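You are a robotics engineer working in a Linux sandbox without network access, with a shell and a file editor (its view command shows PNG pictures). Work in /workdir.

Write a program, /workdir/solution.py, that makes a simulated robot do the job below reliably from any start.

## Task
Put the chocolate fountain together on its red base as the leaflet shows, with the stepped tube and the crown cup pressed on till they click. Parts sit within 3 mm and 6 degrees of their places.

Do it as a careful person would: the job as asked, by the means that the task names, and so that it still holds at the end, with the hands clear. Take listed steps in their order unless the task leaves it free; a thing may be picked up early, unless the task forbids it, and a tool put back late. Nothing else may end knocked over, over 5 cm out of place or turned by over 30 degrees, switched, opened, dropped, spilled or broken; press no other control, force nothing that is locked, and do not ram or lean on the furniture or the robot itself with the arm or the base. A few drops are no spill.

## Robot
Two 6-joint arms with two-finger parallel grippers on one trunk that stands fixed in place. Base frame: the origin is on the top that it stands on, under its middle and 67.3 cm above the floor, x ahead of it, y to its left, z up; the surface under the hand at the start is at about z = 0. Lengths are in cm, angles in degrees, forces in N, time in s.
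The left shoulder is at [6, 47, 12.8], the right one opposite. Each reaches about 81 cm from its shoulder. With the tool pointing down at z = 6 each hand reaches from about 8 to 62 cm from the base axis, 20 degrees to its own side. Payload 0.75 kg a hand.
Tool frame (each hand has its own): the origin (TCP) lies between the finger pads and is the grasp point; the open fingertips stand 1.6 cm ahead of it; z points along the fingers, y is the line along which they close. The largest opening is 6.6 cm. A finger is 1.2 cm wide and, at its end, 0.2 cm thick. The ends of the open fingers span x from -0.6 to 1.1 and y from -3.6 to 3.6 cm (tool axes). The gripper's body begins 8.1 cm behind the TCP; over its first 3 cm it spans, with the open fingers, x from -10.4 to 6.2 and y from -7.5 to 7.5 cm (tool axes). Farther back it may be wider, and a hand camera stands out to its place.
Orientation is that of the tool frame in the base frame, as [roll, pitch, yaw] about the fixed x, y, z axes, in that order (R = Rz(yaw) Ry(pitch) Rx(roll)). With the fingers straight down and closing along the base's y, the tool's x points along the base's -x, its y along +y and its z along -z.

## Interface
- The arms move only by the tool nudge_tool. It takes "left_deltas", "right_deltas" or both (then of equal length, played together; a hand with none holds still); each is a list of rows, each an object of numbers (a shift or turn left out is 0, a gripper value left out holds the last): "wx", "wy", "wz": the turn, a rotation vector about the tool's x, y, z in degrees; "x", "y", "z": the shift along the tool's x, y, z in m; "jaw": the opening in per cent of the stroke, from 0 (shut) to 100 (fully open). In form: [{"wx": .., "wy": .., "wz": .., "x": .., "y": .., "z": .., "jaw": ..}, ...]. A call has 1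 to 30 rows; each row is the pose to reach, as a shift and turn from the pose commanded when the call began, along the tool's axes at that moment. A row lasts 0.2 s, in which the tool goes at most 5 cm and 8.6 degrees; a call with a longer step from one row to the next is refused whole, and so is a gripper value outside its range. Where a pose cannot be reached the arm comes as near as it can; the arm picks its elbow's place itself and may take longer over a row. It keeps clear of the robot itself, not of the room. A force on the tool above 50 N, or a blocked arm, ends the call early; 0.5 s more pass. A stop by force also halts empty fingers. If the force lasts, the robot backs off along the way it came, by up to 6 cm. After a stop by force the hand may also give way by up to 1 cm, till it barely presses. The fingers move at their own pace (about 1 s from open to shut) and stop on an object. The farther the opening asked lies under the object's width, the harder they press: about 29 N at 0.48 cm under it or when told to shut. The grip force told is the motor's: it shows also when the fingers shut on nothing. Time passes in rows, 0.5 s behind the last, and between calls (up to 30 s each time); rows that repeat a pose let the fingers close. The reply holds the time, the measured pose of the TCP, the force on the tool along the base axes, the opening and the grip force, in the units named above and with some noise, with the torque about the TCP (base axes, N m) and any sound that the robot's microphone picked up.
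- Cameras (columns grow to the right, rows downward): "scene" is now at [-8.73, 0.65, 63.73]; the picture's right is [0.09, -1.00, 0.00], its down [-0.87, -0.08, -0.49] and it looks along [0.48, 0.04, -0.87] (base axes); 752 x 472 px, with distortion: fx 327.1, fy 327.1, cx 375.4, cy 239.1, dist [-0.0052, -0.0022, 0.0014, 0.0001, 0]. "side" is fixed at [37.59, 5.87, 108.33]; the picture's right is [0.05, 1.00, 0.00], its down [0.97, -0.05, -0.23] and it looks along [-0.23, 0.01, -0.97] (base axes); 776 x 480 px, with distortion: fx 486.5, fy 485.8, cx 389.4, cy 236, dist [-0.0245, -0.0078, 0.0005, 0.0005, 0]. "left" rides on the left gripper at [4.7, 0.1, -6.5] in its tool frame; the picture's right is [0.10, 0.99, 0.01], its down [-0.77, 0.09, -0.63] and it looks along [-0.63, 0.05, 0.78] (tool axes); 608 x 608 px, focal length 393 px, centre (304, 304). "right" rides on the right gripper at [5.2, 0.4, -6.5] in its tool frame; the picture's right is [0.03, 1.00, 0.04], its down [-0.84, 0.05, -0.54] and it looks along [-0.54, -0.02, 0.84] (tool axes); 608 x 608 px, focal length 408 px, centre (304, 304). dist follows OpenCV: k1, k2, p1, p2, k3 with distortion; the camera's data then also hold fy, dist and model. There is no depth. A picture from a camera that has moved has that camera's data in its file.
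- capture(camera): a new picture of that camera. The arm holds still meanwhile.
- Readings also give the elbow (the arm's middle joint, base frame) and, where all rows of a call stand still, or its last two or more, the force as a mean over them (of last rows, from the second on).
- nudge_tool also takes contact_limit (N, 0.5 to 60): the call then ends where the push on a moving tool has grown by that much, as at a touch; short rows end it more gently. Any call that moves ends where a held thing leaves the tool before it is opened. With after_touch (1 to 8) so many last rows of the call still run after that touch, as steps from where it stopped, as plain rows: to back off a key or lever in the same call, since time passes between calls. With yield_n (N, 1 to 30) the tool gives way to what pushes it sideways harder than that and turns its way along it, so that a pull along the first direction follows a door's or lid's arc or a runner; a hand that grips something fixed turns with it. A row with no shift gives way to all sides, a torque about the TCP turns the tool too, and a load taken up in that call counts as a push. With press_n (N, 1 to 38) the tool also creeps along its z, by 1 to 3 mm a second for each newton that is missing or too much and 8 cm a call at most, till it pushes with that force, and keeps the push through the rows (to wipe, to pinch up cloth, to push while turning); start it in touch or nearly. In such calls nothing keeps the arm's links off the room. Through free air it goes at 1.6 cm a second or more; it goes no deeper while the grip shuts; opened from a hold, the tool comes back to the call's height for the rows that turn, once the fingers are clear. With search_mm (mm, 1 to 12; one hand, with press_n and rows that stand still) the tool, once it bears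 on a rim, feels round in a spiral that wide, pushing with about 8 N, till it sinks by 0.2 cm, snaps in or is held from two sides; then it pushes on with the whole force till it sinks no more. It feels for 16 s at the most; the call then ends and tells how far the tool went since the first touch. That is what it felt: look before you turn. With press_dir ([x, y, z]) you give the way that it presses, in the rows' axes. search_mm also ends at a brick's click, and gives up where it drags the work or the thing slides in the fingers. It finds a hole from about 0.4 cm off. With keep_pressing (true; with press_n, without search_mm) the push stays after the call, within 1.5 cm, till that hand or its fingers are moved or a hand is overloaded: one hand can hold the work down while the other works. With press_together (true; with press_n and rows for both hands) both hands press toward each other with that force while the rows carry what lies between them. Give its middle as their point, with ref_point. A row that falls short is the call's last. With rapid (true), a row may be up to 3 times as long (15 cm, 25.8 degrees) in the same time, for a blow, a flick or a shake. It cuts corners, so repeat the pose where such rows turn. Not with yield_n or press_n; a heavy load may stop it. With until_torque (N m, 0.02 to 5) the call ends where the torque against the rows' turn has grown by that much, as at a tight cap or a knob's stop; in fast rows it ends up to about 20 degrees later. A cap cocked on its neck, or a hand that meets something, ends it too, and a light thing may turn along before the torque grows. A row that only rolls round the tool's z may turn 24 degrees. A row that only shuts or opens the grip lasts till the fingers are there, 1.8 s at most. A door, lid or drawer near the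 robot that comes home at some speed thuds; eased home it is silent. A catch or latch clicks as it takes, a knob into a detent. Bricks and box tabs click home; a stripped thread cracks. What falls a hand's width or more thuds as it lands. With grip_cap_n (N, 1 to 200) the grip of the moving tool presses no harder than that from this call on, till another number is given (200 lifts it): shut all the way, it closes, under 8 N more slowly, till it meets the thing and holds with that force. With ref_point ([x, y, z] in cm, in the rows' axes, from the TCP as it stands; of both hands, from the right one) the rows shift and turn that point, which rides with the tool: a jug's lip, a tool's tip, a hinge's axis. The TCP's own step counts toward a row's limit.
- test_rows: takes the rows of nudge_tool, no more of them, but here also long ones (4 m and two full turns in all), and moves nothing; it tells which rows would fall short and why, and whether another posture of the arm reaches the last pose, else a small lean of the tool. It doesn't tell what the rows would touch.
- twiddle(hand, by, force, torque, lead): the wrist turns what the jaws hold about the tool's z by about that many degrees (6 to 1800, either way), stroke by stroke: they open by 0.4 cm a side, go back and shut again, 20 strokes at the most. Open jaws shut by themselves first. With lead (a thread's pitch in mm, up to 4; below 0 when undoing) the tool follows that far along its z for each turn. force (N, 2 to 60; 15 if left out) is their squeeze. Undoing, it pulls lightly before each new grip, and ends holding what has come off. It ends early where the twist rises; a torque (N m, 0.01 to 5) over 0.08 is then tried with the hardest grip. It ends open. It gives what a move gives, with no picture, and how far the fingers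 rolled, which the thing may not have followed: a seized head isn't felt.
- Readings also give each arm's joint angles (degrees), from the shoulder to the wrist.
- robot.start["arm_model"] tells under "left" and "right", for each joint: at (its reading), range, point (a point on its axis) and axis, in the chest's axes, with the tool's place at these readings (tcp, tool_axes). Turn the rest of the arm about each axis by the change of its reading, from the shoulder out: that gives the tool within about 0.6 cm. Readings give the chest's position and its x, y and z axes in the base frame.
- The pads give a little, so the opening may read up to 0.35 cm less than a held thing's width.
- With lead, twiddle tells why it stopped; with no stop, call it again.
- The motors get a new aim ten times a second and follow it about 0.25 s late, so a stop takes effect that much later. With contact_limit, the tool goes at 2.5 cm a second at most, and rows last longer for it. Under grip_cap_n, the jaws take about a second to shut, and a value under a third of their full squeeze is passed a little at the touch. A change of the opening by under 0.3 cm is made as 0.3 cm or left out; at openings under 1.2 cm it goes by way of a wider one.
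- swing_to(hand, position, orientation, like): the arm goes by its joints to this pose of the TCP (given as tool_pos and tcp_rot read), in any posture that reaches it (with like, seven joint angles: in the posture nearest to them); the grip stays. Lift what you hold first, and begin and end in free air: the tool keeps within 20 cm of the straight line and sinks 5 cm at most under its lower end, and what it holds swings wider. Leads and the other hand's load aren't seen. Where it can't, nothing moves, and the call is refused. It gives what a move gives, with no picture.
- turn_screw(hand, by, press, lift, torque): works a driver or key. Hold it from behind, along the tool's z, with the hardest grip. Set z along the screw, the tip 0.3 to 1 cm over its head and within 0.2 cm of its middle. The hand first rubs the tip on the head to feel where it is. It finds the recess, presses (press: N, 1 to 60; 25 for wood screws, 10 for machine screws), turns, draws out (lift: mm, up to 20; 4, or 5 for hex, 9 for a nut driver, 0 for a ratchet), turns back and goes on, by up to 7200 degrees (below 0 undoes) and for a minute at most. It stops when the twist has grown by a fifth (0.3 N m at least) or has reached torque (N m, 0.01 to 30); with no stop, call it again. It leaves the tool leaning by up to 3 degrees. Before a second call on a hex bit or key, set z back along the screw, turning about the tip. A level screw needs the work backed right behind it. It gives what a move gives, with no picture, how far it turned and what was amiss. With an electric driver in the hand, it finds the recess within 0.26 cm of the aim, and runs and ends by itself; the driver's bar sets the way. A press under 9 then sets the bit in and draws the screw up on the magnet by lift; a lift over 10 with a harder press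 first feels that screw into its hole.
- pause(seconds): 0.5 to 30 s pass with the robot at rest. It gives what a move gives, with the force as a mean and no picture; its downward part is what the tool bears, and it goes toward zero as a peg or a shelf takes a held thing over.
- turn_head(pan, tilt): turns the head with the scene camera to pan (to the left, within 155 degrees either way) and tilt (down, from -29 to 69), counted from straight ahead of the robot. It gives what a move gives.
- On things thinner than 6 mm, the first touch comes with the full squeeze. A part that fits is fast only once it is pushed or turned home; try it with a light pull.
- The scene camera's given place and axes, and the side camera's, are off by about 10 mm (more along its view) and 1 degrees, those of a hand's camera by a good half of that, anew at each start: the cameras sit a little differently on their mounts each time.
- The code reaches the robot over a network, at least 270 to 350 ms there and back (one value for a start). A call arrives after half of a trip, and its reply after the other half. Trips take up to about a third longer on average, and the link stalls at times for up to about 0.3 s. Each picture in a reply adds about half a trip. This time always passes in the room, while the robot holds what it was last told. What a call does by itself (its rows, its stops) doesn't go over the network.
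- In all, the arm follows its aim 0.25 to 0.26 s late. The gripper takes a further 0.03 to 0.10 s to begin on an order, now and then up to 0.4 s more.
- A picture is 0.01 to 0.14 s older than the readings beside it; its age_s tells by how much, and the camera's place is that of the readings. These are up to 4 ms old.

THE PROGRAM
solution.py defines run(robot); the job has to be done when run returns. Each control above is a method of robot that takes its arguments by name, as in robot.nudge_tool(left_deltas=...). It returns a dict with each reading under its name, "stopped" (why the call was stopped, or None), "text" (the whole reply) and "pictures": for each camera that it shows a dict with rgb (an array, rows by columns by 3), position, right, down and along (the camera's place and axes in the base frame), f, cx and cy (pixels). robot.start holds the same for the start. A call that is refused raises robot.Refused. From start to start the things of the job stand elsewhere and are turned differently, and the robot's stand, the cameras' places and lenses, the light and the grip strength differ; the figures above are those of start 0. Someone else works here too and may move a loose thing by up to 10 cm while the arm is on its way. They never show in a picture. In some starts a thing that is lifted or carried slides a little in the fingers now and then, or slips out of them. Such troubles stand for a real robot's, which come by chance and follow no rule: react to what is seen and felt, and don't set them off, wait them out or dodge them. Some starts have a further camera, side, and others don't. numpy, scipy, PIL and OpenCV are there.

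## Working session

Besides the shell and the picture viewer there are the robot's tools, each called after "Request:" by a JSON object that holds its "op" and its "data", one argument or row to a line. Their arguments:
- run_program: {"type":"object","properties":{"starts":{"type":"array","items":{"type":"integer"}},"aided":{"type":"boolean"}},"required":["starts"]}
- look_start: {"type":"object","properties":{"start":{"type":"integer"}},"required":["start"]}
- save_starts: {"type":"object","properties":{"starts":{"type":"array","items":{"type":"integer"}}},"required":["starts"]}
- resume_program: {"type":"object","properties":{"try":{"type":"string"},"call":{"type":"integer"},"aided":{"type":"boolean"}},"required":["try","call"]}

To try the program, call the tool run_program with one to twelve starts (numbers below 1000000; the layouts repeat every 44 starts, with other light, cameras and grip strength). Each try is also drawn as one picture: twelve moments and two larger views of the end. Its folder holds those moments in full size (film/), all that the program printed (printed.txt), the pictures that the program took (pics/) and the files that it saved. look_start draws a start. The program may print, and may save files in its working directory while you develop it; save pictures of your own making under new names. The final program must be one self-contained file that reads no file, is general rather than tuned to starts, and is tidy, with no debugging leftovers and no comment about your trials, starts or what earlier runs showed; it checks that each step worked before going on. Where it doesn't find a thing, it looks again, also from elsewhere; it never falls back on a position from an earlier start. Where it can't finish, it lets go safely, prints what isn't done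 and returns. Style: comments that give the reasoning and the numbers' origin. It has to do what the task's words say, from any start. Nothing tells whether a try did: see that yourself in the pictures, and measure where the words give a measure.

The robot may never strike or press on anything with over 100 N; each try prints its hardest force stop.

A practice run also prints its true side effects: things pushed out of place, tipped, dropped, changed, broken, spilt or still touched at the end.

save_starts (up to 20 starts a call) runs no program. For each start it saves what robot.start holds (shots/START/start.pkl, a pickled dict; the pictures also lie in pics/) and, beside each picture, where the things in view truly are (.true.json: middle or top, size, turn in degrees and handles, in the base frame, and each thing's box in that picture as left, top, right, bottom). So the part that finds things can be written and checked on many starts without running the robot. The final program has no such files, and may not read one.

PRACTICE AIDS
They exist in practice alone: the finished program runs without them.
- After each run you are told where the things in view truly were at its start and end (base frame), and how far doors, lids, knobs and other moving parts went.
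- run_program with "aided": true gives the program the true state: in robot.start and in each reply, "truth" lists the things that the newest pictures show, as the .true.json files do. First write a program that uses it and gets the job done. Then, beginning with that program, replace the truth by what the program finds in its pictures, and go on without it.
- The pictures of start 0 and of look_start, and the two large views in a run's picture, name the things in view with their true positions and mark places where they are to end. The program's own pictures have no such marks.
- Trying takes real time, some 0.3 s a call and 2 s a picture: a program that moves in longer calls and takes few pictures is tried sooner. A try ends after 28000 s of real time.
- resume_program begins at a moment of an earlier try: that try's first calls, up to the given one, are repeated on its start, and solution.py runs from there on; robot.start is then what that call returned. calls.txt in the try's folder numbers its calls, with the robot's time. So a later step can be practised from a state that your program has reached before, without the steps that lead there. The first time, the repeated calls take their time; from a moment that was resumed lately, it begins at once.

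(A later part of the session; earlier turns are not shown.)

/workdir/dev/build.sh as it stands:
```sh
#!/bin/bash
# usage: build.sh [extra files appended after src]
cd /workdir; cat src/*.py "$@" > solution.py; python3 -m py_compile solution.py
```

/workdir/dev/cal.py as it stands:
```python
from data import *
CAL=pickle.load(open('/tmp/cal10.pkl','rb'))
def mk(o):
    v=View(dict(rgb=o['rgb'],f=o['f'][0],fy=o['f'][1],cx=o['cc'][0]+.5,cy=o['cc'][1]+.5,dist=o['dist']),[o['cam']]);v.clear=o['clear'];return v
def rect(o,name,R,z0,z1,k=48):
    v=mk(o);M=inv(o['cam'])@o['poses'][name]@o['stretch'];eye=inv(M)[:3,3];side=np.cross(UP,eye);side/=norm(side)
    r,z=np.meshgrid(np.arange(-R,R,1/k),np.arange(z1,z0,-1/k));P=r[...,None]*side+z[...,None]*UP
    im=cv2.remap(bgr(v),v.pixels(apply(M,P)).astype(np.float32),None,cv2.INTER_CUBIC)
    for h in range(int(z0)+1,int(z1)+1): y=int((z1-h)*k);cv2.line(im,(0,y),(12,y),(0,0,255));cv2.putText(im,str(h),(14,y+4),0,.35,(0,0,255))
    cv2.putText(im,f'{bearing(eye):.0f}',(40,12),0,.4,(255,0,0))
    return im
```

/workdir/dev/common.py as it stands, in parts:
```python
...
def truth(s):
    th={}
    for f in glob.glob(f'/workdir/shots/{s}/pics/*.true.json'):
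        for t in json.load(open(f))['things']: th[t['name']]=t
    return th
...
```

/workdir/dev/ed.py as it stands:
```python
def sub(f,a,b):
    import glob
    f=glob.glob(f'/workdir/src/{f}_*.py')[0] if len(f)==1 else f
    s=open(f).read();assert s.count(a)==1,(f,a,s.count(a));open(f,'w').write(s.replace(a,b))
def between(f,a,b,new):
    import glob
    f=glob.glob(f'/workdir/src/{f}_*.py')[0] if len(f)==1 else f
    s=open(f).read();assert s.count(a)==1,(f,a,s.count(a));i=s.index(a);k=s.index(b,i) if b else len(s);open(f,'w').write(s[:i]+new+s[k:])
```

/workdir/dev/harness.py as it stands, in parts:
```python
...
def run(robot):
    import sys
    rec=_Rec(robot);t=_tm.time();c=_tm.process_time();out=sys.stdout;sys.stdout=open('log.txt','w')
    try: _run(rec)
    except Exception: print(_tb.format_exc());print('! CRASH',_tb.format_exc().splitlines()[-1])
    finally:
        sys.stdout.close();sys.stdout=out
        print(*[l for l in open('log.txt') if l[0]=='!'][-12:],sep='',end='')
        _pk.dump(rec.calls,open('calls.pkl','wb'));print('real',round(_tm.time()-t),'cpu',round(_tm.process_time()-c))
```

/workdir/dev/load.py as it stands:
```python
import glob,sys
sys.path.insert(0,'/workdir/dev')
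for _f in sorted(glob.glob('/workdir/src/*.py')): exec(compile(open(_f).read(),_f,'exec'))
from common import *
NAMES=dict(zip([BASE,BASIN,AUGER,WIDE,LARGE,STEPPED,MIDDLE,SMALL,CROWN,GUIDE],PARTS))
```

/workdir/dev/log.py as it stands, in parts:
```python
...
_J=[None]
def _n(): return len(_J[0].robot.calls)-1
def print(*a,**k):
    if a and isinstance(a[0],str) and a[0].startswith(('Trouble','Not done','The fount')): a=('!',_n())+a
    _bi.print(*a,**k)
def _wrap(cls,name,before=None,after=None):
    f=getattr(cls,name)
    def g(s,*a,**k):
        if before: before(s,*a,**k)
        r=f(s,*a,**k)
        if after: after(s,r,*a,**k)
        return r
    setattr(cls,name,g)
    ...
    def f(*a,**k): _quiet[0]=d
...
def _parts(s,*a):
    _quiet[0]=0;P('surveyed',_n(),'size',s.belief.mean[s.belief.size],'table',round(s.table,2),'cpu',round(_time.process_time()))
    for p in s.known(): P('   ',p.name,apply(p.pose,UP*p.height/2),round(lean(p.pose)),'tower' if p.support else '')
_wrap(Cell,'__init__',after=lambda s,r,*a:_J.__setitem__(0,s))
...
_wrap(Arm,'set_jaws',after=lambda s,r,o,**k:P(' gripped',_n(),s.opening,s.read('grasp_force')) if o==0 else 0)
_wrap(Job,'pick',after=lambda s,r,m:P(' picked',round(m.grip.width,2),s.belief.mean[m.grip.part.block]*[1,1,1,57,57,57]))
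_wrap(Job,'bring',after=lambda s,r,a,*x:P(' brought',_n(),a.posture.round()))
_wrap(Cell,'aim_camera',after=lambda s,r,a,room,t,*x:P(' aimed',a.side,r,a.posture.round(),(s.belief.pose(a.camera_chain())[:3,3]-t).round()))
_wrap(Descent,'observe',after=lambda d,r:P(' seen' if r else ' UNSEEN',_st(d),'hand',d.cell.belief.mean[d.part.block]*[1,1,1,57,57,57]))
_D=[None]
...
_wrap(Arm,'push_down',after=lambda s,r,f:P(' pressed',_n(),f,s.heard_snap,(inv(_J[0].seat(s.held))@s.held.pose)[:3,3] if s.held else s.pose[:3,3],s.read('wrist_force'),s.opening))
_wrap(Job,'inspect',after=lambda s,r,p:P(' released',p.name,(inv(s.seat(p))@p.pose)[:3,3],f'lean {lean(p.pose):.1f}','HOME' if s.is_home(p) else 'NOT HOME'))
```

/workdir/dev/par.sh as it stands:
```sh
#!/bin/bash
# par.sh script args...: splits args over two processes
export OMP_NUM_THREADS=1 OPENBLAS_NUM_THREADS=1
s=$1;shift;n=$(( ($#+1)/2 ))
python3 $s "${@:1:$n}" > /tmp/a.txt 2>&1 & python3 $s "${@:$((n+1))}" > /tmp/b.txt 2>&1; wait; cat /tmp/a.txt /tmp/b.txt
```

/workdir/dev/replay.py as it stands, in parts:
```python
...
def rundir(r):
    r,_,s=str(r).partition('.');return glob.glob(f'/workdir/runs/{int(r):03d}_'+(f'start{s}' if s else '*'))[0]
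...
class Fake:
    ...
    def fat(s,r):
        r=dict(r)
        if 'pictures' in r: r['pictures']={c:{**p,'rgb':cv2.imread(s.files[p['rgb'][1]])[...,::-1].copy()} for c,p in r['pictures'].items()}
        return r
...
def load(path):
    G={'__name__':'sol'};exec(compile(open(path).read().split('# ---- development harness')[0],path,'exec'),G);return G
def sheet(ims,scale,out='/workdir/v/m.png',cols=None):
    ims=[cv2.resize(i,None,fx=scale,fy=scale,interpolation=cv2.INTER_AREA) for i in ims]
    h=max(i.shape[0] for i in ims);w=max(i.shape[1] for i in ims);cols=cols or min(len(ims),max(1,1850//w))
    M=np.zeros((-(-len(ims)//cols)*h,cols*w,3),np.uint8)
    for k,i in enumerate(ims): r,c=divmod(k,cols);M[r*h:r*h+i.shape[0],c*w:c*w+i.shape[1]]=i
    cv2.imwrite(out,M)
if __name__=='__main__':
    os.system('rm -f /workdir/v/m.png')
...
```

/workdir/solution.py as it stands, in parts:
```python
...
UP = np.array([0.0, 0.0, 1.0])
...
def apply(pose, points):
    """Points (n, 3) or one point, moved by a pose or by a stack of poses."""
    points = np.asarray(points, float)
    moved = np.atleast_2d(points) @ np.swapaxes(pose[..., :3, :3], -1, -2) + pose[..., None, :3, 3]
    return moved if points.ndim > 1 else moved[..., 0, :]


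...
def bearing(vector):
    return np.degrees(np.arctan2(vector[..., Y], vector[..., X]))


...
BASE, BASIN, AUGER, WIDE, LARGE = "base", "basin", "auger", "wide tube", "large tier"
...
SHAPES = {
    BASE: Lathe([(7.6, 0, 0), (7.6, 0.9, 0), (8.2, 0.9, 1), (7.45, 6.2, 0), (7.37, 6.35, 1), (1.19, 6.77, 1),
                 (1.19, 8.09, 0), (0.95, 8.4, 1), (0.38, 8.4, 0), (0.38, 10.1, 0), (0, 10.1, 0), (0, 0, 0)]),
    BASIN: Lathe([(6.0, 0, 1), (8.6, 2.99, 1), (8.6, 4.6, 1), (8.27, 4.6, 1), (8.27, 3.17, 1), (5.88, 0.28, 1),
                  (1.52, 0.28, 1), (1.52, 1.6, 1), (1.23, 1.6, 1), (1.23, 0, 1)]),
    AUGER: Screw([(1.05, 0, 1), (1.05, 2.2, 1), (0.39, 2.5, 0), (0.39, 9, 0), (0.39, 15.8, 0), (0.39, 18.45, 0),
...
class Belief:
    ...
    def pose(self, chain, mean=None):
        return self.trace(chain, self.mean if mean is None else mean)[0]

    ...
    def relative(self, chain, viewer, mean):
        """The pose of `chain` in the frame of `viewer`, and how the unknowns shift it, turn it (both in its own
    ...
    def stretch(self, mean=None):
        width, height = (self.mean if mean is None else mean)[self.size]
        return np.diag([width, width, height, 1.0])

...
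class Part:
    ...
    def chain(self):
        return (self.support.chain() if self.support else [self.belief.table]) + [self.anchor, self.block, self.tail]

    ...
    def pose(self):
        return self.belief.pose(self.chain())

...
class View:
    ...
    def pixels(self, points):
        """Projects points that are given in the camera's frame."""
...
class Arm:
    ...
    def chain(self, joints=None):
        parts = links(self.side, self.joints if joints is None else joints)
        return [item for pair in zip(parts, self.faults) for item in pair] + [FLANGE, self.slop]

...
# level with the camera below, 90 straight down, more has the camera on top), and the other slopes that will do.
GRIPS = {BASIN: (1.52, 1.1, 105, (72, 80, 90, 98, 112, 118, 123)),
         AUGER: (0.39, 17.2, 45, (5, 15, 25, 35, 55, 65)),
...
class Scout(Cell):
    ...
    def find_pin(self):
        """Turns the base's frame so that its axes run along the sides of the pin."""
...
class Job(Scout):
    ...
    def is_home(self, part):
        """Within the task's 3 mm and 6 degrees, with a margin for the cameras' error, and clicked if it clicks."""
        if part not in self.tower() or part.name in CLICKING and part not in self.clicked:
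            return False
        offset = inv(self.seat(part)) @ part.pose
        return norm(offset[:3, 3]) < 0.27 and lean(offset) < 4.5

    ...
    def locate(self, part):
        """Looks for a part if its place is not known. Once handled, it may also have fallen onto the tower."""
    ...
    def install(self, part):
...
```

```bash
cd /workdir && cat >> dev/log.py <<'EOF'
_TN=dict(zip(SHAPES,['fountain base','steel basin','auger','wide tower tube','large tier','stepped tower tube','middle tier','small tier','crown cup','auger guide']))
def _err(p):
    T=_J[0].robot.truth;t,b=T.get(_TN[p.name]),T.get('fountain base');B=_J[0].parts[BASE]
    if not(t and b and p.known): return ''
    return f" ERR {apply(p.pose,UP*p.height/2)-t['centre']-apply(B.pose,UP*B.height/2)+b['centre']} t{t['tilt']}"+(f" yaw {(bearing(p.pose[:3,X])-t['yaw']+180)%360-180:.0f} key {(t['yaw']-b['yaw']+45)%90-45:.0f}" if p.keyed else '')
_OV={};_SNAP={}
def _ov(f,r,*a):
    if f.score is not None and not _quiet[0]: _OV.setdefault(_n(),[]).append((f.part.name,f.score,f.good,f.pixels.astype(np.float32)))
_wrap(Fit,'__init__',after=_ov)
def _snap(s,p,*a):
    import copy as c
    _SNAP.setdefault(_n(),c.deepcopy(dict(part=p.name,mean=s.belief.mean,cov=s.belief.cov,clutter=s.clutter,clicked=[q.name for q in s.clicked],readings={k:v for k,v in s.readings.items() if k!='pictures'},
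        arms={k:dict(joints=a.joints,aim=a.aim,stick=a.stick,mount=a.mount) for k,a in s.arms.items()},
        parts={k:(q.support and q.support.name,dict(anchor=q.anchor,tail=q.tail,lean=q.lean)) for k,q in s.parts.items()})))
_wrap(Job,'locate',_snap)
EOF
python3 - <<'EOF'
import sys; sys.path.insert(0,'dev')
from ed import *
sub('dev/log.py',"'hand',d.cell.belief.mean[d.part.block]*[1,1,1,57,57,57]))","'hand',d.cell.belief.mean[d.part.block][:5]*[1,1,1,57,57],_err(d.part)))")
sub('dev/log.py',"'HOME' if s.is_home(p) else 'NOT HOME'))","'HOME' if s.is_home(p) else 'NOT HOME',_err(p)))")
sub('dev/log.py',"s.belief.mean[m.grip.part.block]*[1,1,1,57,57,57]))","s.belief.mean[m.grip.part.block]*[1,1,1,57,57,57],_err(m.grip.part)))")
sub('dev/log.py',"'tower' if p.support else '')","'tower' if p.support else '',_err(p))")
sub('dev/harness.py',"_pk.dump(rec.calls,open('calls.pkl','wb'));","_pk.dump(rec.calls,open('calls.pkl','wb'));_pk.dump((_OV,_SNAP),open('extra.pkl','wb'));")
sub('dev/harness.py',"[-12:]","[-6:]")
between('dev/replay.py',"if __name__=='__main__':",None,'''def restore(G,R,snap):
    j=G['Job'](R);j.belief.mean,j.belief.cov,j.clutter=snap['mean'].copy(),snap['cov'].copy(),snap['clutter'];j.readings.update(snap['readings'])
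    j.clicked={j.parts[n] for n in snap['clicked']}
    for k,v in snap['arms'].items(): j.arms[k].__dict__.update(v)
    for k,(s,v) in snap['parts'].items(): j.parts[k].__dict__.update(v,support=s and j.parts[s])
    return j
if __name__=='__main__':
    os.system('rm -f /workdir/v/m.png')
    a=sys.argv[1:];d=rundir(a[0]);want=[int(x) for x in a[1:] if x.isdigit()]
    sc=float(next((x[2:] for x in a if x.startswith('-s')),1 if len(want)<=3 else .75))
    R=Fake(d,max(want) if want else 10**9);OV,SN=pickle.load(open(d+'/extra.pkl','rb'))
    if '-c' in a:
        G=load('/workdir/solution.py');at=int(next((x[2:] for x in a if x.startswith('-f')),min(want,default=0)));at=max([k for k in SN if k<=at],default=0)
        try:
            if at:
                R.calls=R.rec[:at+1]
                for c in R.calls: R.truth.update({t['name']:t for t in isinstance(c[2],dict) and c[2].get('truth') or []})
                j=restore(G,R,SN[at]);p=j.parts[SN[at]['part']]
                if p.name=='base': j.locate(p);j.find_pin()
                for n in G['SEATS']: j.install(j.parts[n])
            else: G['run'](R)
        except Done: pass
        G['_flush']();OV=G['_OV']
    ims=[]
    for i in want:
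        if not R.rec[i][2].get('pictures'): continue
        im=next(iter(R.fat(R.rec[i][2])['pictures'].values()))['rgb'][...,::-1].copy();lab=str(i);best={}
        for o in OV.get(i,[]):
            if o[0] not in best or o[1]>best[o[0]][1]+.03: best[o[0]]=o
        for n,s,good,px in best.values() if '-r' not in a else ():
            for u in px: cv2.circle(im,tuple((u*16).round().astype(int).tolist()),12,(0,255,0) if good else (0,0,255),-1,cv2.LINE_AA,4)
            lab+=f' {n[:4]} {s:.2f}'
        cv2.putText(im,lab,(4,20),0,.6,(0,0,0),4);cv2.putText(im,lab,(4,20),0,.6,(0,255,255),2);ims.append(im)
    if ims: sheet(ims,sc)
''')
EOF
dev/build.sh dev/log.py dev/harness.py; python3 - <<'EOF'
import sys; sys.path.insert(0,'/workdir/dev')
from replay import *
G=load('/workdir/solution.py');R=Fake(rundir('19.3'),100)
try: G['run'](R)
except Done: pass
print(G['_SNAP'].keys())
EOF
```

```text
   # 5 l
   # 6 r
  find auger 48 0.45 False [[29.0, -29.0, 8.0], [38.0, 49.0, 8.0], [38.0, -45.0, 7.0]]
 aimed right True [ 31. -51.  41.   1.  79. -20.] [-14. -13.  19.]
 aimed left True [-58.  42. -34. -68.  47. -97.] [ 2. 17. 19.]
  find auger 56 0.3 True [[29.0, -29.0, 8.0], [38.0, 49.0, 7.0], [38.0, -45.0, 7.0]]
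surveyed 56 size [0.92 0.88] table -0.15 cpu 99
    base [35.79 -4.34  4.28] 0   ERR [0. 0. 0.] t0
    basin [23.97 22.04  1.87] 0   ERR [ 0.08 -0.12 -0.01] t0
    auger [ 29.22 -29.49   9.35] 0   ERR [ 0.03  0.05 -0.04] t0 yaw 1 key 7
    wide tube [20.83 -5.36  3.87] 0   ERR [ 0.05  0.08 -0.01] t0
    large tier [40.5  15.83  1.52] 0   ERR [ 0.02 -0.13  0.04] t0
    stepped tube [ 23.95 -19.23   1.6 ] 93   ERR [0.06 0.01 0.01] t93
    middle tier [ 18.03 -35.46   1.43] 0   ERR [0.15 0.07 0.04] t0
    small tier [ 46.59 -27.89   1.25] 0   ERR [ 0.01  0.15 -0.03] t0
    crown cup [39.65 28.59  1.08] 0   ERR [-0.04 -0.18  0.  ] t0
    auger guide [27.55 39.94  1.7 ] 0   ERR [-0.03 -0.22  0.02] t0
 aimed right True [ 62.  35. -40. -17.  95. -80.] [ 1. -1. 17.]
   # 59 r base 0.94 basi 0.77 wide 0.71 step 0.80
pin 2
== basin 61 left 105 ease 0.65 [-65.  -9.  43.  16.  49. 115.]  cpu 100
   # 64 l basi 0.76
   # 66 l basi 0.60 basi 0.64
   # 68 l basi 0.44 basi 0.48
 gripped 69 2.94 33.1
   # 70 l basi 0.66
   # 72 l basi 0.57 basi 0.57
 picked 2.81 [-0.24 -0.01  0.36  0.85 -7.42 -0.  ]  ERR [ 0.28 -0.21  0.22] t1
 brought 74 [-65.  37. -33.  14.  69. 141.]
 aimed right True [26.  1. 20. 65. 62. 78.] [ -1. -14.  21.]
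   # 77 r base 0.66
   # 78 l basi 0.59 basi 0.58
   # 79 r base 0.63 basi 0.43 basi 0.44
 seen [-0.35  0.08  5.78] lean 0.7 F [-1.5  5.4 -4.5] hand [-0.23 -0.01  0.37  0.9  -7.48]  ERR [ 0.36 -0.14  0.31] t7
   # 81 l basi 0.65 basi 0.64
   # 82 r base 0.61 basi 0.38 basi 0.46
 seen [0.16 0.02 4.72] lean 7.1 F [-3.7  5.9 -3.5] hand [-0.24 -0.02  0.37  1.   -7.56]  ERR [ 0.28 -0.01  0.24] t1
    down [ 0.2  -0.05  3.46] lean 7.5 F [ 4.6 -7.4 -3.2]
    down [0.05 0.06 2.17] lean 7.6 F [ 4.6 -8.3 -2.4]
 sunk 84 2.25 [0.05 0.06 2.17] lean 7.6 F [ 4.6 -8.3 -2.4]
   # 85 l base 0.46 basi 0.65 basi 0.64
   # 86 r base 0.50 basi 0.42 basi 0.54
 seen [-0.09  0.03  2.07] lean 6.6 F [ 4.6 -8.3 -2.4] hand [-0.24 -0.02  0.36  1.29 -7.47]  ERR [ 0.22 -0.05  0.29] t0
dict_keys([6, 61])
DIVERGED at 90 capture nudge_tool
DIVERGED at 90 capture nudge_tool
```

```bash
cd /workdir && sed -n '/== basin/,/brought/p' runs/019_start3/log.txt; cat > /tmp/x.py <<'EOF'
import sys; sys.path.insert(0,'/workdir/dev')
from replay import *
ims=[]
for r,ids in (('19.3',(68,70,72)),('19.1',(69,71,73))):
    R=Fake(rundir(r))
    for i in ids:
        im=next(iter(R.fat(R.rec[i][2])['pictures'].values()))['rgb'][...,::-1]
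        ims.append(cv2.resize(im[215:415,220:420],None,fx=3,fy=3,interpolation=cv2.INTER_CUBIC))
sheet(ims,.8)
EOF
python3 /tmp/x.py
```

```text
== basin 61 left 105 ease 0.66 [-64. -11.  45.  14.  46. 127.]  cpu 54
   # 64 l basi 0.76
   # 66 l basi 0.60 basi 0.63
   # 68 l basi 0.44 basi 0.49
 gripped 69 2.94 33.1
   # 70 l basi 0.65
   # 72 l basi 0.57 basi 0.56
 picked 2.81 [-0.24 -0.01  0.36  0.97 -7.39 -0.01]
 brought 74 [-65.  36. -33.  14.  69. 141.]
```

View /workdir/v/m.png

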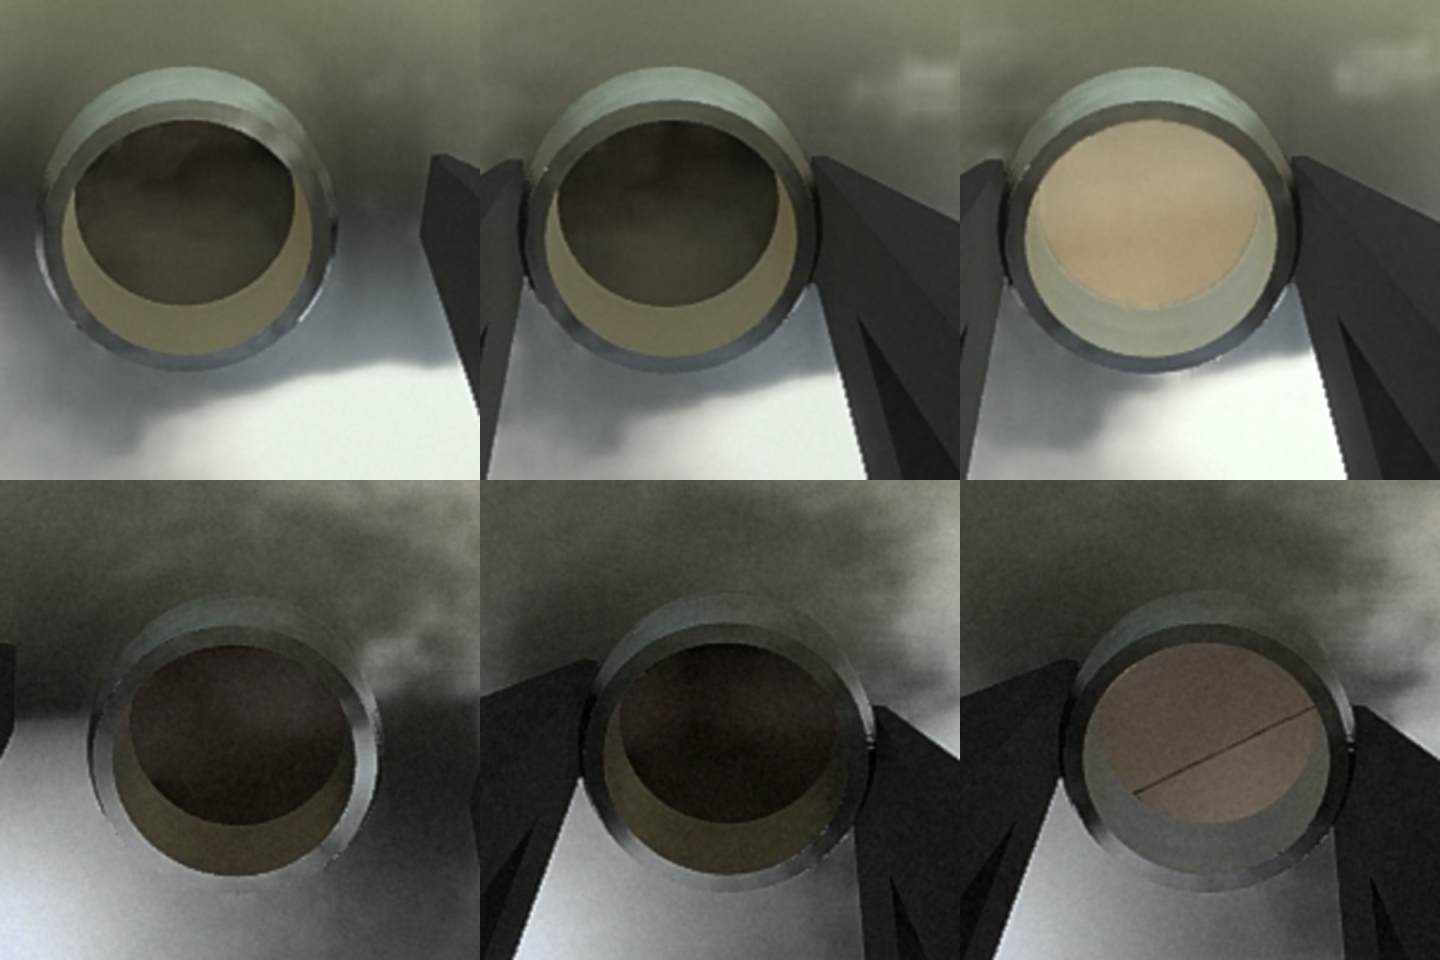

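```bash
cd /workdir && cat dev/shapefit.py dev/data.py
```

```text
"""bundle fit of shape parameters: each view has its own free pose"""
from cal import *
def fit_one(o,v,name,shape,spread):
    b=Belief();b.renew(b.size,[1e-4,1e-4]);b.renew(b.table,np.zeros(6));b.mean[b.size]=o['stretch'][0,0],o['stretch'][2,2]
    p=Part(name,b);p.shape=shape;p.put(None,o['poses'][name],spread);oth=[]
    for n,P in o['poses'].items():
        if n!=name: q=Part(n,b);q.put(None,P,np.zeros(6));oth.append(q)
    return Fit(v,p,oth)
def bundle(name,make,x,obs,spread,thr=.4,its=4,sig=.1):
    x=np.array(x,float);x0=x.copy();vs=[mk(o) for o in obs]
    for it in range(its):
        H=np.eye(len(x))/sig**2;g=(x0-x)/sig**2;sc=[]
        for o,v in zip(obs,vs):
            f=fit_one(o,v,name,make(x),spread)
            if f.score is None: continue
            sc.append(f.score)
            if f.score<thr: continue
            M=f.belief.relative(f.part.chain(),v.chain,f.mean)[0]@o['stretch'];eye=inv(M)[:3,3]
            step=4*norm(eye-UP*make(x).height/2)/v.focal[0];P,_=make(x).lines(eye,step);idx=cKDTree(P).query(f.points)[1];J=[]
            for e in np.eye(len(x)):
                Q=make(x+1e-5*e).lines(eye,step)[0]
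                J.append(((v.pixels(apply(M,Q[idx]))-v.pixels(apply(M,P[idx])))*f.normals).sum(1)/1e-5 if len(Q)==len(P) else np.zeros(len(idx)))
            off,tr=v.offsets(f.pixels,f.normals,2 if it<2 else 1.2);A=np.einsum('nij,ni->nj',f.motion,f.normals)[:,:6];J=np.array(J).T
            C=(f.slopes@f.belief.cov@f.slopes.T)[:6,:6];off=off+A@(f.slopes@(f.mean-f.belief.mean))[:6]
            W=inv(np.diag(2/(tr+1e-6))+A@C@A.T);H+=J.T@W@J;g+=J.T@W@off
        x+=np.linalg.solve(H,g)
        if it in(0,its-1): print(name,len(sc),np.percentile(sc,[10,50,90]),x.round(2))
    print('   sd',np.sqrt(np.diag(inv(H))).round(2));return x
if __name__=='__main__':
    bundle(AUGER,lambda x:Screw([(x[0],0,1),(x[0],x[1],1),(x[2],2.5,0),(x[2],9,0),(x[2],15.8,0),(x[2],x[3],0),(x[4],18.8,1),(0,18.8,0),(0,0,0)],x[5],x[6],x[7],7,x[8]),[1.05,2.2,.39,18.4,.22,1.13,2.4,1.9,.12],[o for o in CAL if o['k']>10],[.2,.2,.2,.01,.01,.02])
    H=[o for o in CAL if o['c']!='scene' and o['k']<8]
    def near(n,k=30): return sorted([o for o in H if mkvis(o,n)],key=lambda o:norm(o['cam'][:3,3]-o['poses'][n][:3,3]))[:k]
    def mkvis(o,n):
        q=apply(inv(o['cam'])@o['poses'][n],UP*3);u=q[:2]/q[2]*o['f']+o['cc'];return q[2]>0 and View.at(o['clear'],u)>0
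    sp=[.15,.15,.15,.004,.004,0]
    bundle(WIDE,lambda x:Lathe([(2.7,0,1),(2.7,x[0],1),(x[1],x[2],1),(x[1],x[3],0),(x[4],x[5],1),(x[1],x[6],1),(x[1],9.2,1),(x[7],9.2,1),(x[7],8,0),(1.58,8,0),(1.58,0,0)]),[.4,1.95,.6,6.4,2.4,7,7,1.72],near(WIDE),sp)
    bundle(BASE,lambda x:Lathe([(7.6,0,0),(7.6,x[1],0),(x[0],x[1],1),(x[2],6.2,0),(x[3],x[4],1),(x[5],x[6],1),(x[5],8.09,0),(x[7],x[8],1),(.38,x[8],0),(.38,10.1,0),(0,10.1,0),(0,0,0)]),[8.2,.9,7.45,7.37,6.35,1.19,6.77,.95,8.4],near(BASE),sp)
    ims=[]
    for n,R,h in((WIDE,3.5,11),(GUIDE,3.5,7),(CROWN,3.5,7),(STEPPED,3.5,12)):
        ims+=[cv2.resize(rect(o,n,R,-3,h,30),(210,360)) for o in near(n,8)]
    sheet(ims,1,cols=8)
from load import *
from replay import Fake,rundir,sheet
exec(open('/workdir/dev/aid.py').read())
S10=[35,0,3,6,9,11,12,23,25,29,40,42]
def views(run):
    """a Job fed with a recorded run, its views (camera,view) and the truth"""
    R=Fake(rundir(run));j=Job(R);V=[];T=dict(R.truth);best={}
    for side,a in j.arms.items():
        for n,k,r in R.rec:
            if isinstance(r,dict) and side in r.get('pictures',{}):
                m,q=true_mount(View(R.fat(r)['pictures'][side],None),a.mount,a.opening)
                if q>.7: a.mount=m;break
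    for n,k,r in R.rec[1:]:
        if isinstance(r,str): continue
        T.update({t['name']:t for t in r.get('truth') or []})
        if n=='capture': V.append((k['camera'],j.look(k['camera'],R.fat(r)['pictures'][k['camera']])))
        else:
            for a in j.arms.values(): a.note(r)
    return j,V,T
def draw(im,f,r=10):
    for u in f.pixels: cv2.circle(im,tuple((u*16).round().astype(int).tolist()),r,(0,255,0) if f.good else (0,0,255),-1,cv2.LINE_AA,4)
def bgr(v): return v.rgb[...,::-1].astype(np.uint8).copy()
S18=[0,1,3,4,6,8,12,15,20,22,23,24]
```

```bash
cd /workdir && python3 - <<'EOF'
import sys; sys.path.insert(0,'dev')
from ed import *
sub('b','(1.52, 0.28, 1), (1.52, 1.6, 1)','(1.68, 0.28, 1), (1.5, 1.6, 1)')
sub('i','BASIN: (1.52, 1.1,','BASIN: (1.58, 1.1,')
sub('dev/log.py',"f.pixels.astype(np.float32)))","f.pixels.astype(np.float32),f.belief.relative(f.part.chain(),f.view.chain,f.mean)[0],np.diag(f.belief.stretch(f.mean)),f.points.astype(np.float32),f.belief.pose(f.view.chain,f.mean)))")
EOF
dev/build.sh dev/log.py dev/harness.py; cat > /tmp/x.py <<'EOF'
import sys; sys.path.insert(0,'/workdir/dev')
from replay import *
G=load('/workdir/solution.py');R=Fake(rundir(sys.argv[1]),100)
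try: G['run'](R)
except Done: pass
EOF
dev/par.sh /tmp/x.py 19.1 19.3 | grep -v '^    [a-z]*.*ERR' | cut -c1-150
```

```text
DIVERGED at 89 capture nudge_tool
DIVERGED at 89 capture nudge_tool
   # 5 l
   # 6 r
  find auger 47 0.45 False [[32.0, -40.0, 8.0], [30.0, 33.0, 7.0], [51.0, 46.0, 7.0]]
 aimed right True [ 13. -53.  42.   2.  84.  -2.] [-18.  -5.  19.]
 aimed left True [ -60.   31.  -39.  -49.   49. -120.] [-3. 29. 31.]
  find auger 54 0.3 True [[32.0, -40.0, 8.0], [51.0, 46.0, 7.0], [50.0, 15.0, 8.0]]
surveyed 54 size [0.88 0.91] table -0.53 cpu 55
 aimed left True [-73.  35. -40.   9. 105.  12.] [-2.  2. 17.]
   # 57 l base 0.88 step 0.79 smal 0.81
pin 34
== basin 59 left 105 ease 0.73 [-81. -21.  54.  18.  53.  99.]  cpu 56
   # 63 l basi 0.77
   # 65 l basi 0.63 basi 0.63
   # 69 l basi 0.51 basi 0.53
 gripped 70 2.73 33.3
   # 71 l basi 0.49
   # 73 l basi 0.46 basi 0.44
 picked 2.78 [-0.07 -0.03  0.    0.49  0.14  0.  ]  ERR [-0.36 -0.1  -0.13] t0
 brought 75 [-73.  16.  -2.  12.  67. 130.]
 aimed right True [  82.  -14.   16.  -28.   42. -144.] [ -7. -11.  30.]
   # 78 r base 0.65
   # 79 l basi 0.36 basi 0.44
   # 80 r basi 0.62 basi 0.62
 seen [-0.1  -0.01  5.56] lean 0.6 F [-1.4  3.4 -3.1] hand [-0.05 -0.03 -0.57  0.72  0.21]  ERR [ 0.05 -0.02 -0.1 ] t1
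   # 82 l basi 0.49 basi 0.49
   # 83 r basi 0.60 basi 0.60
 seen [-0.1  -0.12  4.29] lean 0.7 F [-0.5  0.4 -0.6] hand [-0.04 -0.02 -0.57  0.69  0.26]  ERR [ 0.05 -0.02  0.04] t1
    down [0.17 0.07 3.25] lean 1.1 F [-0.5  0.1 -0.7]
    down [ 0.09 -0.03  2.29] lean 0.9 F [ 0.5 -0.5 -0.3]
 sunk 85 2.3 [ 0.09 -0.03  2.29] lean 0.9 F [ 0.5 -0.5 -0.3]
   # 86 l basi 0.46 basi 0.52
   # 87 r basi 0.59 basi 0.58
 seen [ 0.06 -0.01  2.43] lean 0.8 F [ 0.5 -0.5 -0.3] hand [-0.04 -0.01 -0.43  0.44 -1.1 ]  ERR [ 0.03 -0.07  0.08] t1
DIVERGED at 90 capture nudge_tool
DIVERGED at 90 capture nudge_tool
   # 5 l
   # 6 r
  find auger 48 0.45 False [[29.0, -29.0, 8.0], [38.0, 49.0, 8.0], [38.0, -45.0, 7.0]]
 aimed right True [ 31. -51.  41.   1.  79. -20.] [-14. -13.  19.]
 aimed left True [-58.  42. -34. -68.  47. -97.] [ 2. 17. 19.]
  find auger 56 0.3 True [[29.0, -29.0, 8.0], [38.0, 49.0, 8.0], [38.0, -45.0, 7.0]]
surveyed 56 size [0.92 0.88] table -0.15 cpu 54
 aimed right True [ 62.  35. -40. -17.  95. -80.] [ 1. -1. 17.]
   # 59 r base 0.94 basi 0.76 wide 0.71 step 0.80
pin 2
== basin 61 left 105 ease 0.65 [-65.  -9.  43.  16.  49. 115.]  cpu 55
   # 64 l basi 0.81
   # 66 l basi 0.65 basi 0.69
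   # 68 l basi 0.50 basi 0.51
 gripped 69 2.94 33.1
   # 70 l basi 0.56
   # 72 l basi 0.48 basi 0.51
 picked 2.92 [-0.08 -0.01  0.27  0.93 -3.15 -0.  ]  ERR [ 0.06 -0.13  0.14] t1
 brought 74 [-65.  37. -33.  14.  69. 141.]
 aimed right True [26.  1. 20. 65. 62. 78.] [ -1. -14.  21.]
   # 77 r base 0.68
   # 78 l basi 0.53 basi 0.52
   # 79 r base 0.67 basi 0.63 basi 0.80
 seen [-0.47  0.12  5.61] lean 6.1 F [-1.5  5.4 -4.5] hand [-0.07 -0.    0.25  0.83 -2.66]  ERR [0.03 0.   0.13] t7
   # 81 l basi 0.52 basi 0.52
   # 82 r base 0.67 basi 0.79 basi 0.81
 seen [ 0.05 -0.06  4.58] lean 1.2 F [-3.7  5.9 -3.5] hand [-0.06 -0.    0.25  0.84 -2.57]  ERR [-0.02 -0.    0.11] t1
    down [ 0.09 -0.11  3.32] lean 1.6 F [ 4.6 -7.4 -3.2]
    down [-0.06  0.    2.04] lean 1.8 F [ 4.6 -8.3 -2.4]
 sunk 84 2.25 [-0.06  0.    2.04] lean 1.8 F [ 4.6 -8.3 -2.4]
   # 85 l base 0.60 basi 0.52 basi 0.53
   # 86 r base 0.56 basi 0.78 basi 0.80
 seen [-0.09  0.03  1.92] lean 1.1 F [ 4.6 -8.3 -2.4] hand [-0.03  0.    0.22  0.77 -1.79]  ERR [0.04 0.01 0.15] t0
```

Request:
{"op": "run_program", "data": {
  "starts": [0,2,5,7,8,18,28,35],
  "aided": true
}}

```text
start 0: the program ran to its end; ended at 1311 s after 795 calls; force stops 0; side effects: none; picture: runs/020_start0/film.png
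truly, at the start (base frame, cm): fountain base middle [14.9, 1.2, 4.8], turned -93.0 degrees; steel basin middle [39.9, 0.7, 2.2], turned -107.0 degrees; auger middle [21.9, -25.8, 10.3], turned 81.0 degrees; wide tower tube middle [29.3, -12.3, 4.4], turned -54.0 degrees; large tier middle [6.8, 28.9, 1.8], turned 56.0 degrees; middle tier middle [11.3, -31.3, 1.7], turned 90.0 degrees; small tier middle [35.2, -26.8, 1.5], turned -59.0 degrees; auger guide middle [20.9, 36.8, 2.0], turned -176.0 degrees; stepped tower tube middle [14.8, -14.4, 1.8], turned 179.0 degrees; crown cup middle [24.9, 47.2, 1.3], turned -133.0 degrees; paperback middle [25.1, 19.6, 7.0], turned -103.0 degrees; drying peg middle [21.9, -25.8, 1.4], turned -72.0 degrees; leaflet middle [43.9, 32.6, 11.7], turned -84.0 degrees
truly, at the end (base frame, cm): fountain base middle [14.9, 1.2, 4.8], turned -93.0 degrees; steel basin middle [14.8, 1.1, 8.7], turned -81.0 degrees; auger middle [14.9, 1.2, 17.0], turned 91.0 degrees; wide tower tube middle [14.8, 1.1, 11.2], turned -27.0 degrees; large tier middle [14.8, 1.1, 13.2], turned 26.0 degrees; middle tier middle [14.8, 1.2, 17.5], turned -149.0 degrees; small tier middle [14.8, 1.2, 21.2], turned 31.0 degrees; auger guide middle [31.2, 12.1, 1.2], turned -129.0 degrees; stepped tower tube middle [14.8, 1.1, 19.5], turned -89.0 degrees; crown cup middle [14.8, 1.1, 24.8], turned 104.0 degrees; leaflet middle [43.9, 32.6, 11.7], turned -84.0 degrees; paperback middle [25.1, 19.6, 7.0], turned -103.0 degrees
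! 795 Trouble: neither arm gets at the auger guide.
! 795 Trouble: neither arm gets at the auger guide.
! 795 Trouble: neither arm gets at the auger guide.
! 795 Trouble: neither arm gets at the auger guide.
! 795 Trouble: the auger guide does not get home.
! 795 Not done: auger guide.
real 1530 cpu 108

start 2: the program ran to its end; ended at 1315 s after 425 calls; force stops 0; side effects: none; picture: runs/020_start2/film.png
truly, at the start (base frame, cm): fountain base middle [24.5, -12.6, 4.4], turned 17.0 degrees; steel basin middle [62.7, -13.2, 1.9], turned -74.0 degrees; auger middle [55.9, -33.6, 9.5], turned -126.0 degrees; wide tower tube middle [21.6, -35.4, 4.0], turned 20.0 degrees; large tier middle [16.4, 15.5, 1.5], turned -92.0 degrees; middle tier middle [39.4, 16.1, 1.4], turned -82.0 degrees; small tier middle [15.2, 30.9, 1.3], turned -176.0 degrees; auger guide middle [33.7, 37.2, 1.7], turned -162.0 degrees; stepped tower tube middle [52.3, -0.9, 1.8], turned -105.0 degrees; crown cup middle [28.3, -28.6, 1.1], turned 33.0 degrees; leaflet middle [58.0, 28.0, 12.1], turned -84.0 degrees
truly, at the end (base frame, cm): fountain base middle [24.5, -12.6, 4.4], turned 17.0 degrees; steel basin middle [24.5, -12.6, 8.0], turned -66.0 degrees; auger middle [55.9, -33.6, 9.5], turned -126.0 degrees; wide tower tube middle [21.6, -35.4, 4.0], turned 20.0 degrees; large tier middle [16.4, 15.5, 1.5], turned -92.0 degrees; middle tier middle [39.4, 16.1, 1.4], turned -82.0 degrees; small tier middle [15.2, 30.9, 1.3], turned -176.0 degrees; auger guide middle [33.7, 37.2, 1.7], turned -162.0 degrees; stepped tower tube middle [52.3, -0.9, 1.8], turned -105.0 degrees; crown cup middle [28.3, -28.6, 1.1], turned 33.0 degrees
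! 268 Trouble: the auger is not where it was.
! 320 Trouble: the auger is not where it was.
! 372 Trouble: the auger is not where it was.
! 424 Trouble: the auger is not where it was.
! 424 Trouble: the auger does not get home.
! 425 Not done: auger, wide tube, large tier, stepped tube, middle tier, small tier, crown cup, auger guide.
real 1334 cpu 402

start 5: the program ran to its end; ended at 1134 s after 687 calls; force stops 0; side effects: none; picture: runs/020_start5/film.png
truly, at the start (base frame, cm): fountain base middle [28.7, -4.9, 4.3], turned 170.0 degrees; steel basin middle [26.4, 16.5, 1.7], turned -43.0 degrees; auger middle [28.2, -45.4, 9.8], turned 1.0 degrees; wide tower tube middle [8.1, -18.6, 3.9], turned 86.0 degrees; large tier middle [48.7, 16.6, 1.3], turned -118.0 degrees; middle tier middle [48.4, -38.4, 1.1], turned -9.0 degrees; small tier middle [41.9, 41.7, 1.0], turned -45.0 degrees; auger guide middle [26.1, 29.3, 1.5], turned 154.0 degrees; stepped tower tube middle [51.4, -13.1, 1.3], turned 72.0 degrees; crown cup middle [34.9, -29.6, 0.8], turned 112.0 degrees; drying peg middle [29.4, -44.4, 0.9], turned -151.0 degrees; leaflet middle [68.0, 18.5, 13.4], turned -102.0 degrees
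truly, at the end (base frame, cm): fountain base middle [28.7, -4.9, 4.3], turned 170.0 degrees; steel basin middle [28.8, -4.8, 8.2], turned -42.0 degrees; auger middle [28.8, -4.9, 16.5], turned 87.0 degrees; wide tower tube middle [28.8, -4.8, 10.7], turned 101.0 degrees; large tier middle [28.8, -4.8, 12.7], turned 160.0 degrees; middle tier middle [28.8, -4.8, 16.9], turned 53.0 degrees; small tier middle [28.8, -4.8, 20.8], turned -140.0 degrees; auger guide middle [28.9, -4.8, 25.4], turned 48.0 degrees; stepped tower tube middle [28.8, -4.8, 19.0], turned -37.0 degrees; crown cup middle [28.8, -4.8, 24.2], turned -146.0 degrees; drying peg middle [29.4, -44.4, 0.9], turned -151.0 degrees; paperback middle [56.4, -60.0, 6.8], turned 64.0 degrees
! 429 Trouble: the right arm stopped short: row 1 (row 1: the arm can't take that pose from this posture; short by 0.0 cm and 4.0 degrees).
! 685 Trouble: the right arm stopped short: row 1 (row 1: the arm can't take that pose from this posture; short by 0.0 cm and 3.0 degrees).
! 687 The fountain is put together.
real 1361 cpu 101

start 7: the program ran to its end; ended at 1425 s after 788 calls; force stops 0; side effects: fountain guide on the floor; fountain crown is still touched; picture: runs/020_start7/film.png
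truly, at the start (base frame, cm): fountain base middle [33.8, 4.2, 4.0], turned -102.0 degrees; steel basin middle [21.2, 33.5, 1.4], turned 95.0 degrees; auger middle [44.5, -24.3, 9.6], turned -170.0 degrees; wide tower tube middle [52.2, -9.0, 3.6], turned 40.0 degrees; large tier middle [54.5, 4.5, 1.0], turned -136.0 degrees; middle tier middle [20.5, -21.1, 0.9], turned -72.0 degrees; small tier middle [37.4, 21.8, 0.7], turned 176.0 degrees; auger guide middle [62.5, -15.1, 1.2], turned 12.0 degrees; stepped tower tube middle [41.5, -12.1, 1.0], turned 82.0 degrees; crown cup middle [45.9, 31.0, 0.5], turned -13.0 degrees
truly, at the end (base frame, cm): fountain base middle [33.8, 4.2, 4.0], turned -102.0 degrees; steel basin middle [33.9, 4.2, 8.0], turned 92.0 degrees; auger middle [33.8, 4.2, 16.4], turned -101.0 degrees; wide tower tube middle [33.9, 4.3, 10.5], turned 33.0 degrees; large tier middle [33.9, 4.3, 12.5], turned -169.0 degrees; middle tier middle [33.9, 4.2, 16.8], turned -132.0 degrees; small tier middle [33.9, 4.2, 20.6], turned 168.0 degrees; auger guide middle [40.9, -34.5, -72.8], turned 61.0 degrees; stepped tower tube middle [33.9, 4.3, 18.9], turned -71.0 degrees; crown cup middle [29.0, -51.6, 37.4], turned -160.0 degrees
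! 662 Trouble: the auger guide is not before the fingers.
! 786 Trouble: the auger guide is nowhere to be seen.
! 788 Not done: auger guide.
real 1552 cpu 128

start 8: the program ran to its end; ended at 1304 s after 709 calls; force stops 0; side effects: fountain guide was dropped, not set down; picture: runs/020_start8/film.png
truly, at the start (base frame, cm): fountain base middle [35.5, -8.1, 3.6], turned 83.0 degrees; steel basin middle [26.3, 30.3, 1.1], turned 13.0 degrees; auger middle [49.9, -28.3, 8.9], turned 142.0 degrees; wide tower tube middle [43.4, 4.1, 3.2], turned -106.0 degrees; large tier middle [44.4, 16.1, 0.8], turned -30.0 degrees; middle tier middle [34.5, -26.8, 0.6], turned -75.0 degrees; small tier middle [56.0, -12.7, 0.5], turned 176.0 degrees; auger guide middle [26.4, 44.2, 1.0], turned -137.0 degrees; stepped tower tube middle [31.3, 7.2, 0.8], turned -13.0 degrees; crown cup middle [50.0, 33.2, 0.3], turned 65.0 degrees; drying peg middle [51.3, -29.7, 0.4], turned -111.0 degrees; leaflet middle [64.3, 33.5, 11.7], turned -88.0 degrees; jar of sprinkles middle [51.0, -44.6, 4.0], turned -61.0 degrees
truly, at the end (base frame, cm): fountain base middle [35.5, -8.1, 3.6], turned 83.0 degrees; steel basin middle [35.4, -8.2, 7.3], turned -106.0 degrees; auger middle [35.5, -8.2, 15.2], turned 174.0 degrees; wide tower tube middle [35.5, -8.2, 9.7], turned -111.0 degrees; large tier middle [35.5, -8.3, 11.6], turned -93.0 degrees; middle tier middle [35.5, -8.2, 15.6], turned -37.0 degrees; small tier middle [35.5, -8.2, 19.3], turned -166.0 degrees; auger guide middle [38.7, -8.3, 6.6], turned 174.0 degrees; stepped tower tube middle [35.5, -8.2, 17.6], turned 83.0 degrees; crown cup middle [35.5, -8.2, 22.6], turned -27.0 degrees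; jar of sprinkles middle [51.0, -44.6, 4.0], turned -61.0 degrees
! 69 Trouble: the basin is not where it was.
! 706 Trouble: the left arm stopped short: row 1 (row 1: the arm can't take that pose from this posture; short by 0.0 cm and 6.0 degrees).
! 709 The fountain is put together.
real 1426 cpu 158

start 18: the program ran to its end; ended at 1715 s after 824 calls; force stops 0; side effects: fountain small was dropped, not set down; picture: runs/020_start18/film.png
truly, at the start (base frame, cm): fountain base middle [24.9, 5.0, 4.2], turned -63.0 degrees; steel basin middle [16.3, 27.4, 1.6], turned -131.0 degrees; auger middle [58.3, -13.6, 9.7], turned -56.0 degrees; wide tower tube middle [43.5, 6.5, 3.8], turned 119.0 degrees; large tier middle [40.2, 26.1, 1.2], turned -60.0 degrees; middle tier middle [33.3, -31.6, 1.1], turned -141.0 degrees; small tier middle [28.7, -13.5, 0.9], turned -164.0 degrees; auger guide middle [37.0, 45.4, 1.4], turned -35.0 degrees; stepped tower tube middle [47.6, -18.9, 1.2], turned -112.0 degrees; crown cup middle [21.7, 44.7, 0.7], turned 37.0 degrees; drying peg middle [59.8, -15.2, 0.8], turned -98.0 degrees; box of waffle mix middle [54.6, -43.7, 9.1], turned -111.0 degrees; leaflet middle [52.2, 42.0, 11.3], turned -75.0 degrees
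truly, at the end (base frame, cm): fountain base middle [24.9, 5.0, 4.2], turned -63.0 degrees; steel basin middle [24.9, 5.0, 8.1], turned -117.0 degrees; auger middle [37.0, -17.8, 1.9], turned 3.0 degrees; wide tower tube middle [37.8, -21.3, 2.0], turned 20.0 degrees; large tier middle [35.1, -9.7, 2.6], turned -179.0 degrees; middle tier middle [33.9, -7.6, 2.1], turned 94.0 degrees; small tier middle [24.9, 5.0, 7.7], turned -171.0 degrees; auger guide middle [37.0, 45.4, 1.4], turned -35.0 degrees; stepped tower tube middle [36.0, -13.3, 2.3], turned -169.0 degrees; crown cup middle [21.7, 44.7, 0.7], turned 37.0 degrees; leaflet middle [52.2, 42.0, 11.3], turned -75.0 degrees; box of waffle mix middle [54.6, -43.7, 9.1], turned -111.0 degrees
! 309 Trouble: the wide tube is not before the fingers.
! 594 Trouble: the small tier is not seen on its seat.
! 596 Trouble: the right arm stopped short: stopped in row 3 (right hand): the held thing left the tool; the commanded pose is now the measured one.
! 689 Trouble: the small tier is not seen on its seat.
! 824 Trouble: the small tier is nowhere to be seen.
! 824 Not done: small tier, crown cup, auger guide.
real 1664 cpu 193

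start 28: the program ran to its end; ended at 476 s after 178 calls; force stops 0; side effects: none; picture: runs/020_start28/film.png
truly, at the start (base frame, cm): fountain base middle [27.4, -2.3, 3.9], turned 117.0 degrees; steel basin middle [12.9, 18.5, 1.4], turned -152.0 degrees; auger middle [44.4, -43.9, 9.0], turned -63.0 degrees; wide tower tube middle [51.8, -26.9, 3.5], turned -138.0 degrees; large tier middle [32.7, 23.5, 1.1], turned 68.0 degrees; middle tier middle [14.2, -30.2, 0.9], turned 53.0 degrees; small tier middle [36.3, -23.1, 0.8], turned -18.0 degrees; auger guide middle [23.2, 41.2, 1.2], turned 29.0 degrees; stepped tower tube middle [55.9, -8.6, 1.1], turned 19.0 degrees; crown cup middle [42.8, -10.1, 0.6], turned 161.0 degrees; paperback middle [50.5, 4.6, 7.1], turned 28.0 degrees; drying peg middle [43.2, -44.8, 0.7], turned -64.0 degrees
truly, at the end (base frame, cm): fountain base middle [27.4, -2.3, 3.9], turned 117.0 degrees; steel basin middle [27.5, -2.3, 7.5], turned -150.0 degrees; auger middle [40.9, -12.4, 0.4], turned 24.0 degrees; wide tower tube middle [51.8, -26.9, 3.5], turned -138.0 degrees; large tier middle [32.7, 23.5, 1.1], turned 68.0 degrees; middle tier middle [14.2, -30.2, 0.9], turned 53.0 degrees; small tier middle [35.8, -23.7, 0.8], turned -15.0 degrees; auger guide middle [23.2, 41.2, 1.2], turned 29.0 degrees; stepped tower tube middle [55.9, -8.6, 1.1], turned 19.0 degrees; crown cup middle [43.3, -9.9, 0.6], turned 159.0 degrees; leaflet middle [52.6, 39.8, 11.2], turned -70.0 degrees; drying peg middle [43.2, -44.8, 0.7], turned -64.0 degrees
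! 178 Trouble: neither arm gets at the auger.
! 178 Trouble: neither arm gets at the auger.
! 178 Trouble: neither arm gets at the auger.
! 178 Trouble: neither arm gets at the auger.
! 178 Trouble: the auger does not get home.
! 178 Not done: auger, wide tube, large tier, stepped tube, middle tier, small tier, crown cup, auger guide.
real 529 cpu 126

start 35: the program ran to its end; ended at 996 s after 540 calls; force stops 0; side effects: none; picture: runs/020_start35/film.png
truly, at the start (base frame, cm): fountain base middle [16.5, -2.2, 4.1], turned 159.0 degrees; steel basin middle [46.0, 14.4, 1.7], turned -132.0 degrees; auger middle [46.3, -41.6, 9.1], turned -123.0 degrees; wide tower tube middle [5.1, -23.2, 3.7], turned 146.0 degrees; large tier middle [27.3, 20.3, 1.3], turned -113.0 degrees; middle tier middle [20.6, -40.4, 1.2], turned -113.0 degrees; small tier middle [43.1, -14.1, 1.0], turned 95.0 degrees; auger guide middle [33.5, -6.2, 1.5], turned -75.0 degrees; stepped tower tube middle [27.1, -26.9, 1.3], turned -38.0 degrees; crown cup middle [43.9, 32.7, 0.9], turned -24.0 degrees; jar of sprinkles middle [46.8, 47.7, 4.6], turned 88.0 degrees; leaflet middle [69.3, 20.6, 11.9], turned -99.0 degrees; drying peg middle [47.0, -40.5, 1.0], turned -48.0 degrees
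truly, at the end (base frame, cm): fountain base middle [16.5, -2.1, 4.1], turned 158.0 degrees; steel basin middle [16.4, -2.2, 7.6], turned -165.0 degrees; auger middle [16.5, -2.2, 15.3], turned -113.0 degrees; wide tower tube middle [16.5, -2.2, 9.9], turned 94.0 degrees; large tier middle [16.5, -2.2, 11.8], turned -116.0 degrees; middle tier middle [20.6, -40.4, 1.2], turned -113.0 degrees; small tier middle [43.1, -14.1, 1.0], turned 95.0 degrees; auger guide middle [33.5, -6.2, 1.5], turned -75.0 degrees; stepped tower tube middle [16.5, -2.2, 17.6], turned -88.0 degrees; crown cup middle [43.9, 32.7, 0.9], turned -24.0 degrees; jar of sprinkles middle [46.8, 47.7, 4.6], turned 88.0 degrees
! 512 Trouble: the right arm stopped short: row 2 (row 2: the arm would meet the robot's body; short by 0.3 cm and 0.0 degrees).
! 520 Trouble: the right arm stopped short: row 2 (row 2: the arm would meet the robot's body; short by 0.3 cm and 0.0 degrees).
! 528 Trouble: the right arm stopped short: row 2 (row 2: the arm would meet the robot's body; short by 0.3 cm and 0.0 degrees).
! 536 Trouble: the right arm stopped short: row 2 (row 2: the arm would meet the robot's body; short by 0.3 cm and 0.0 degrees).
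! 538 Trouble: the middle tier does not get home.
! 540 Not done: middle tier, small tier, crown cup, auger guide.
real 1004 cpu 126
```

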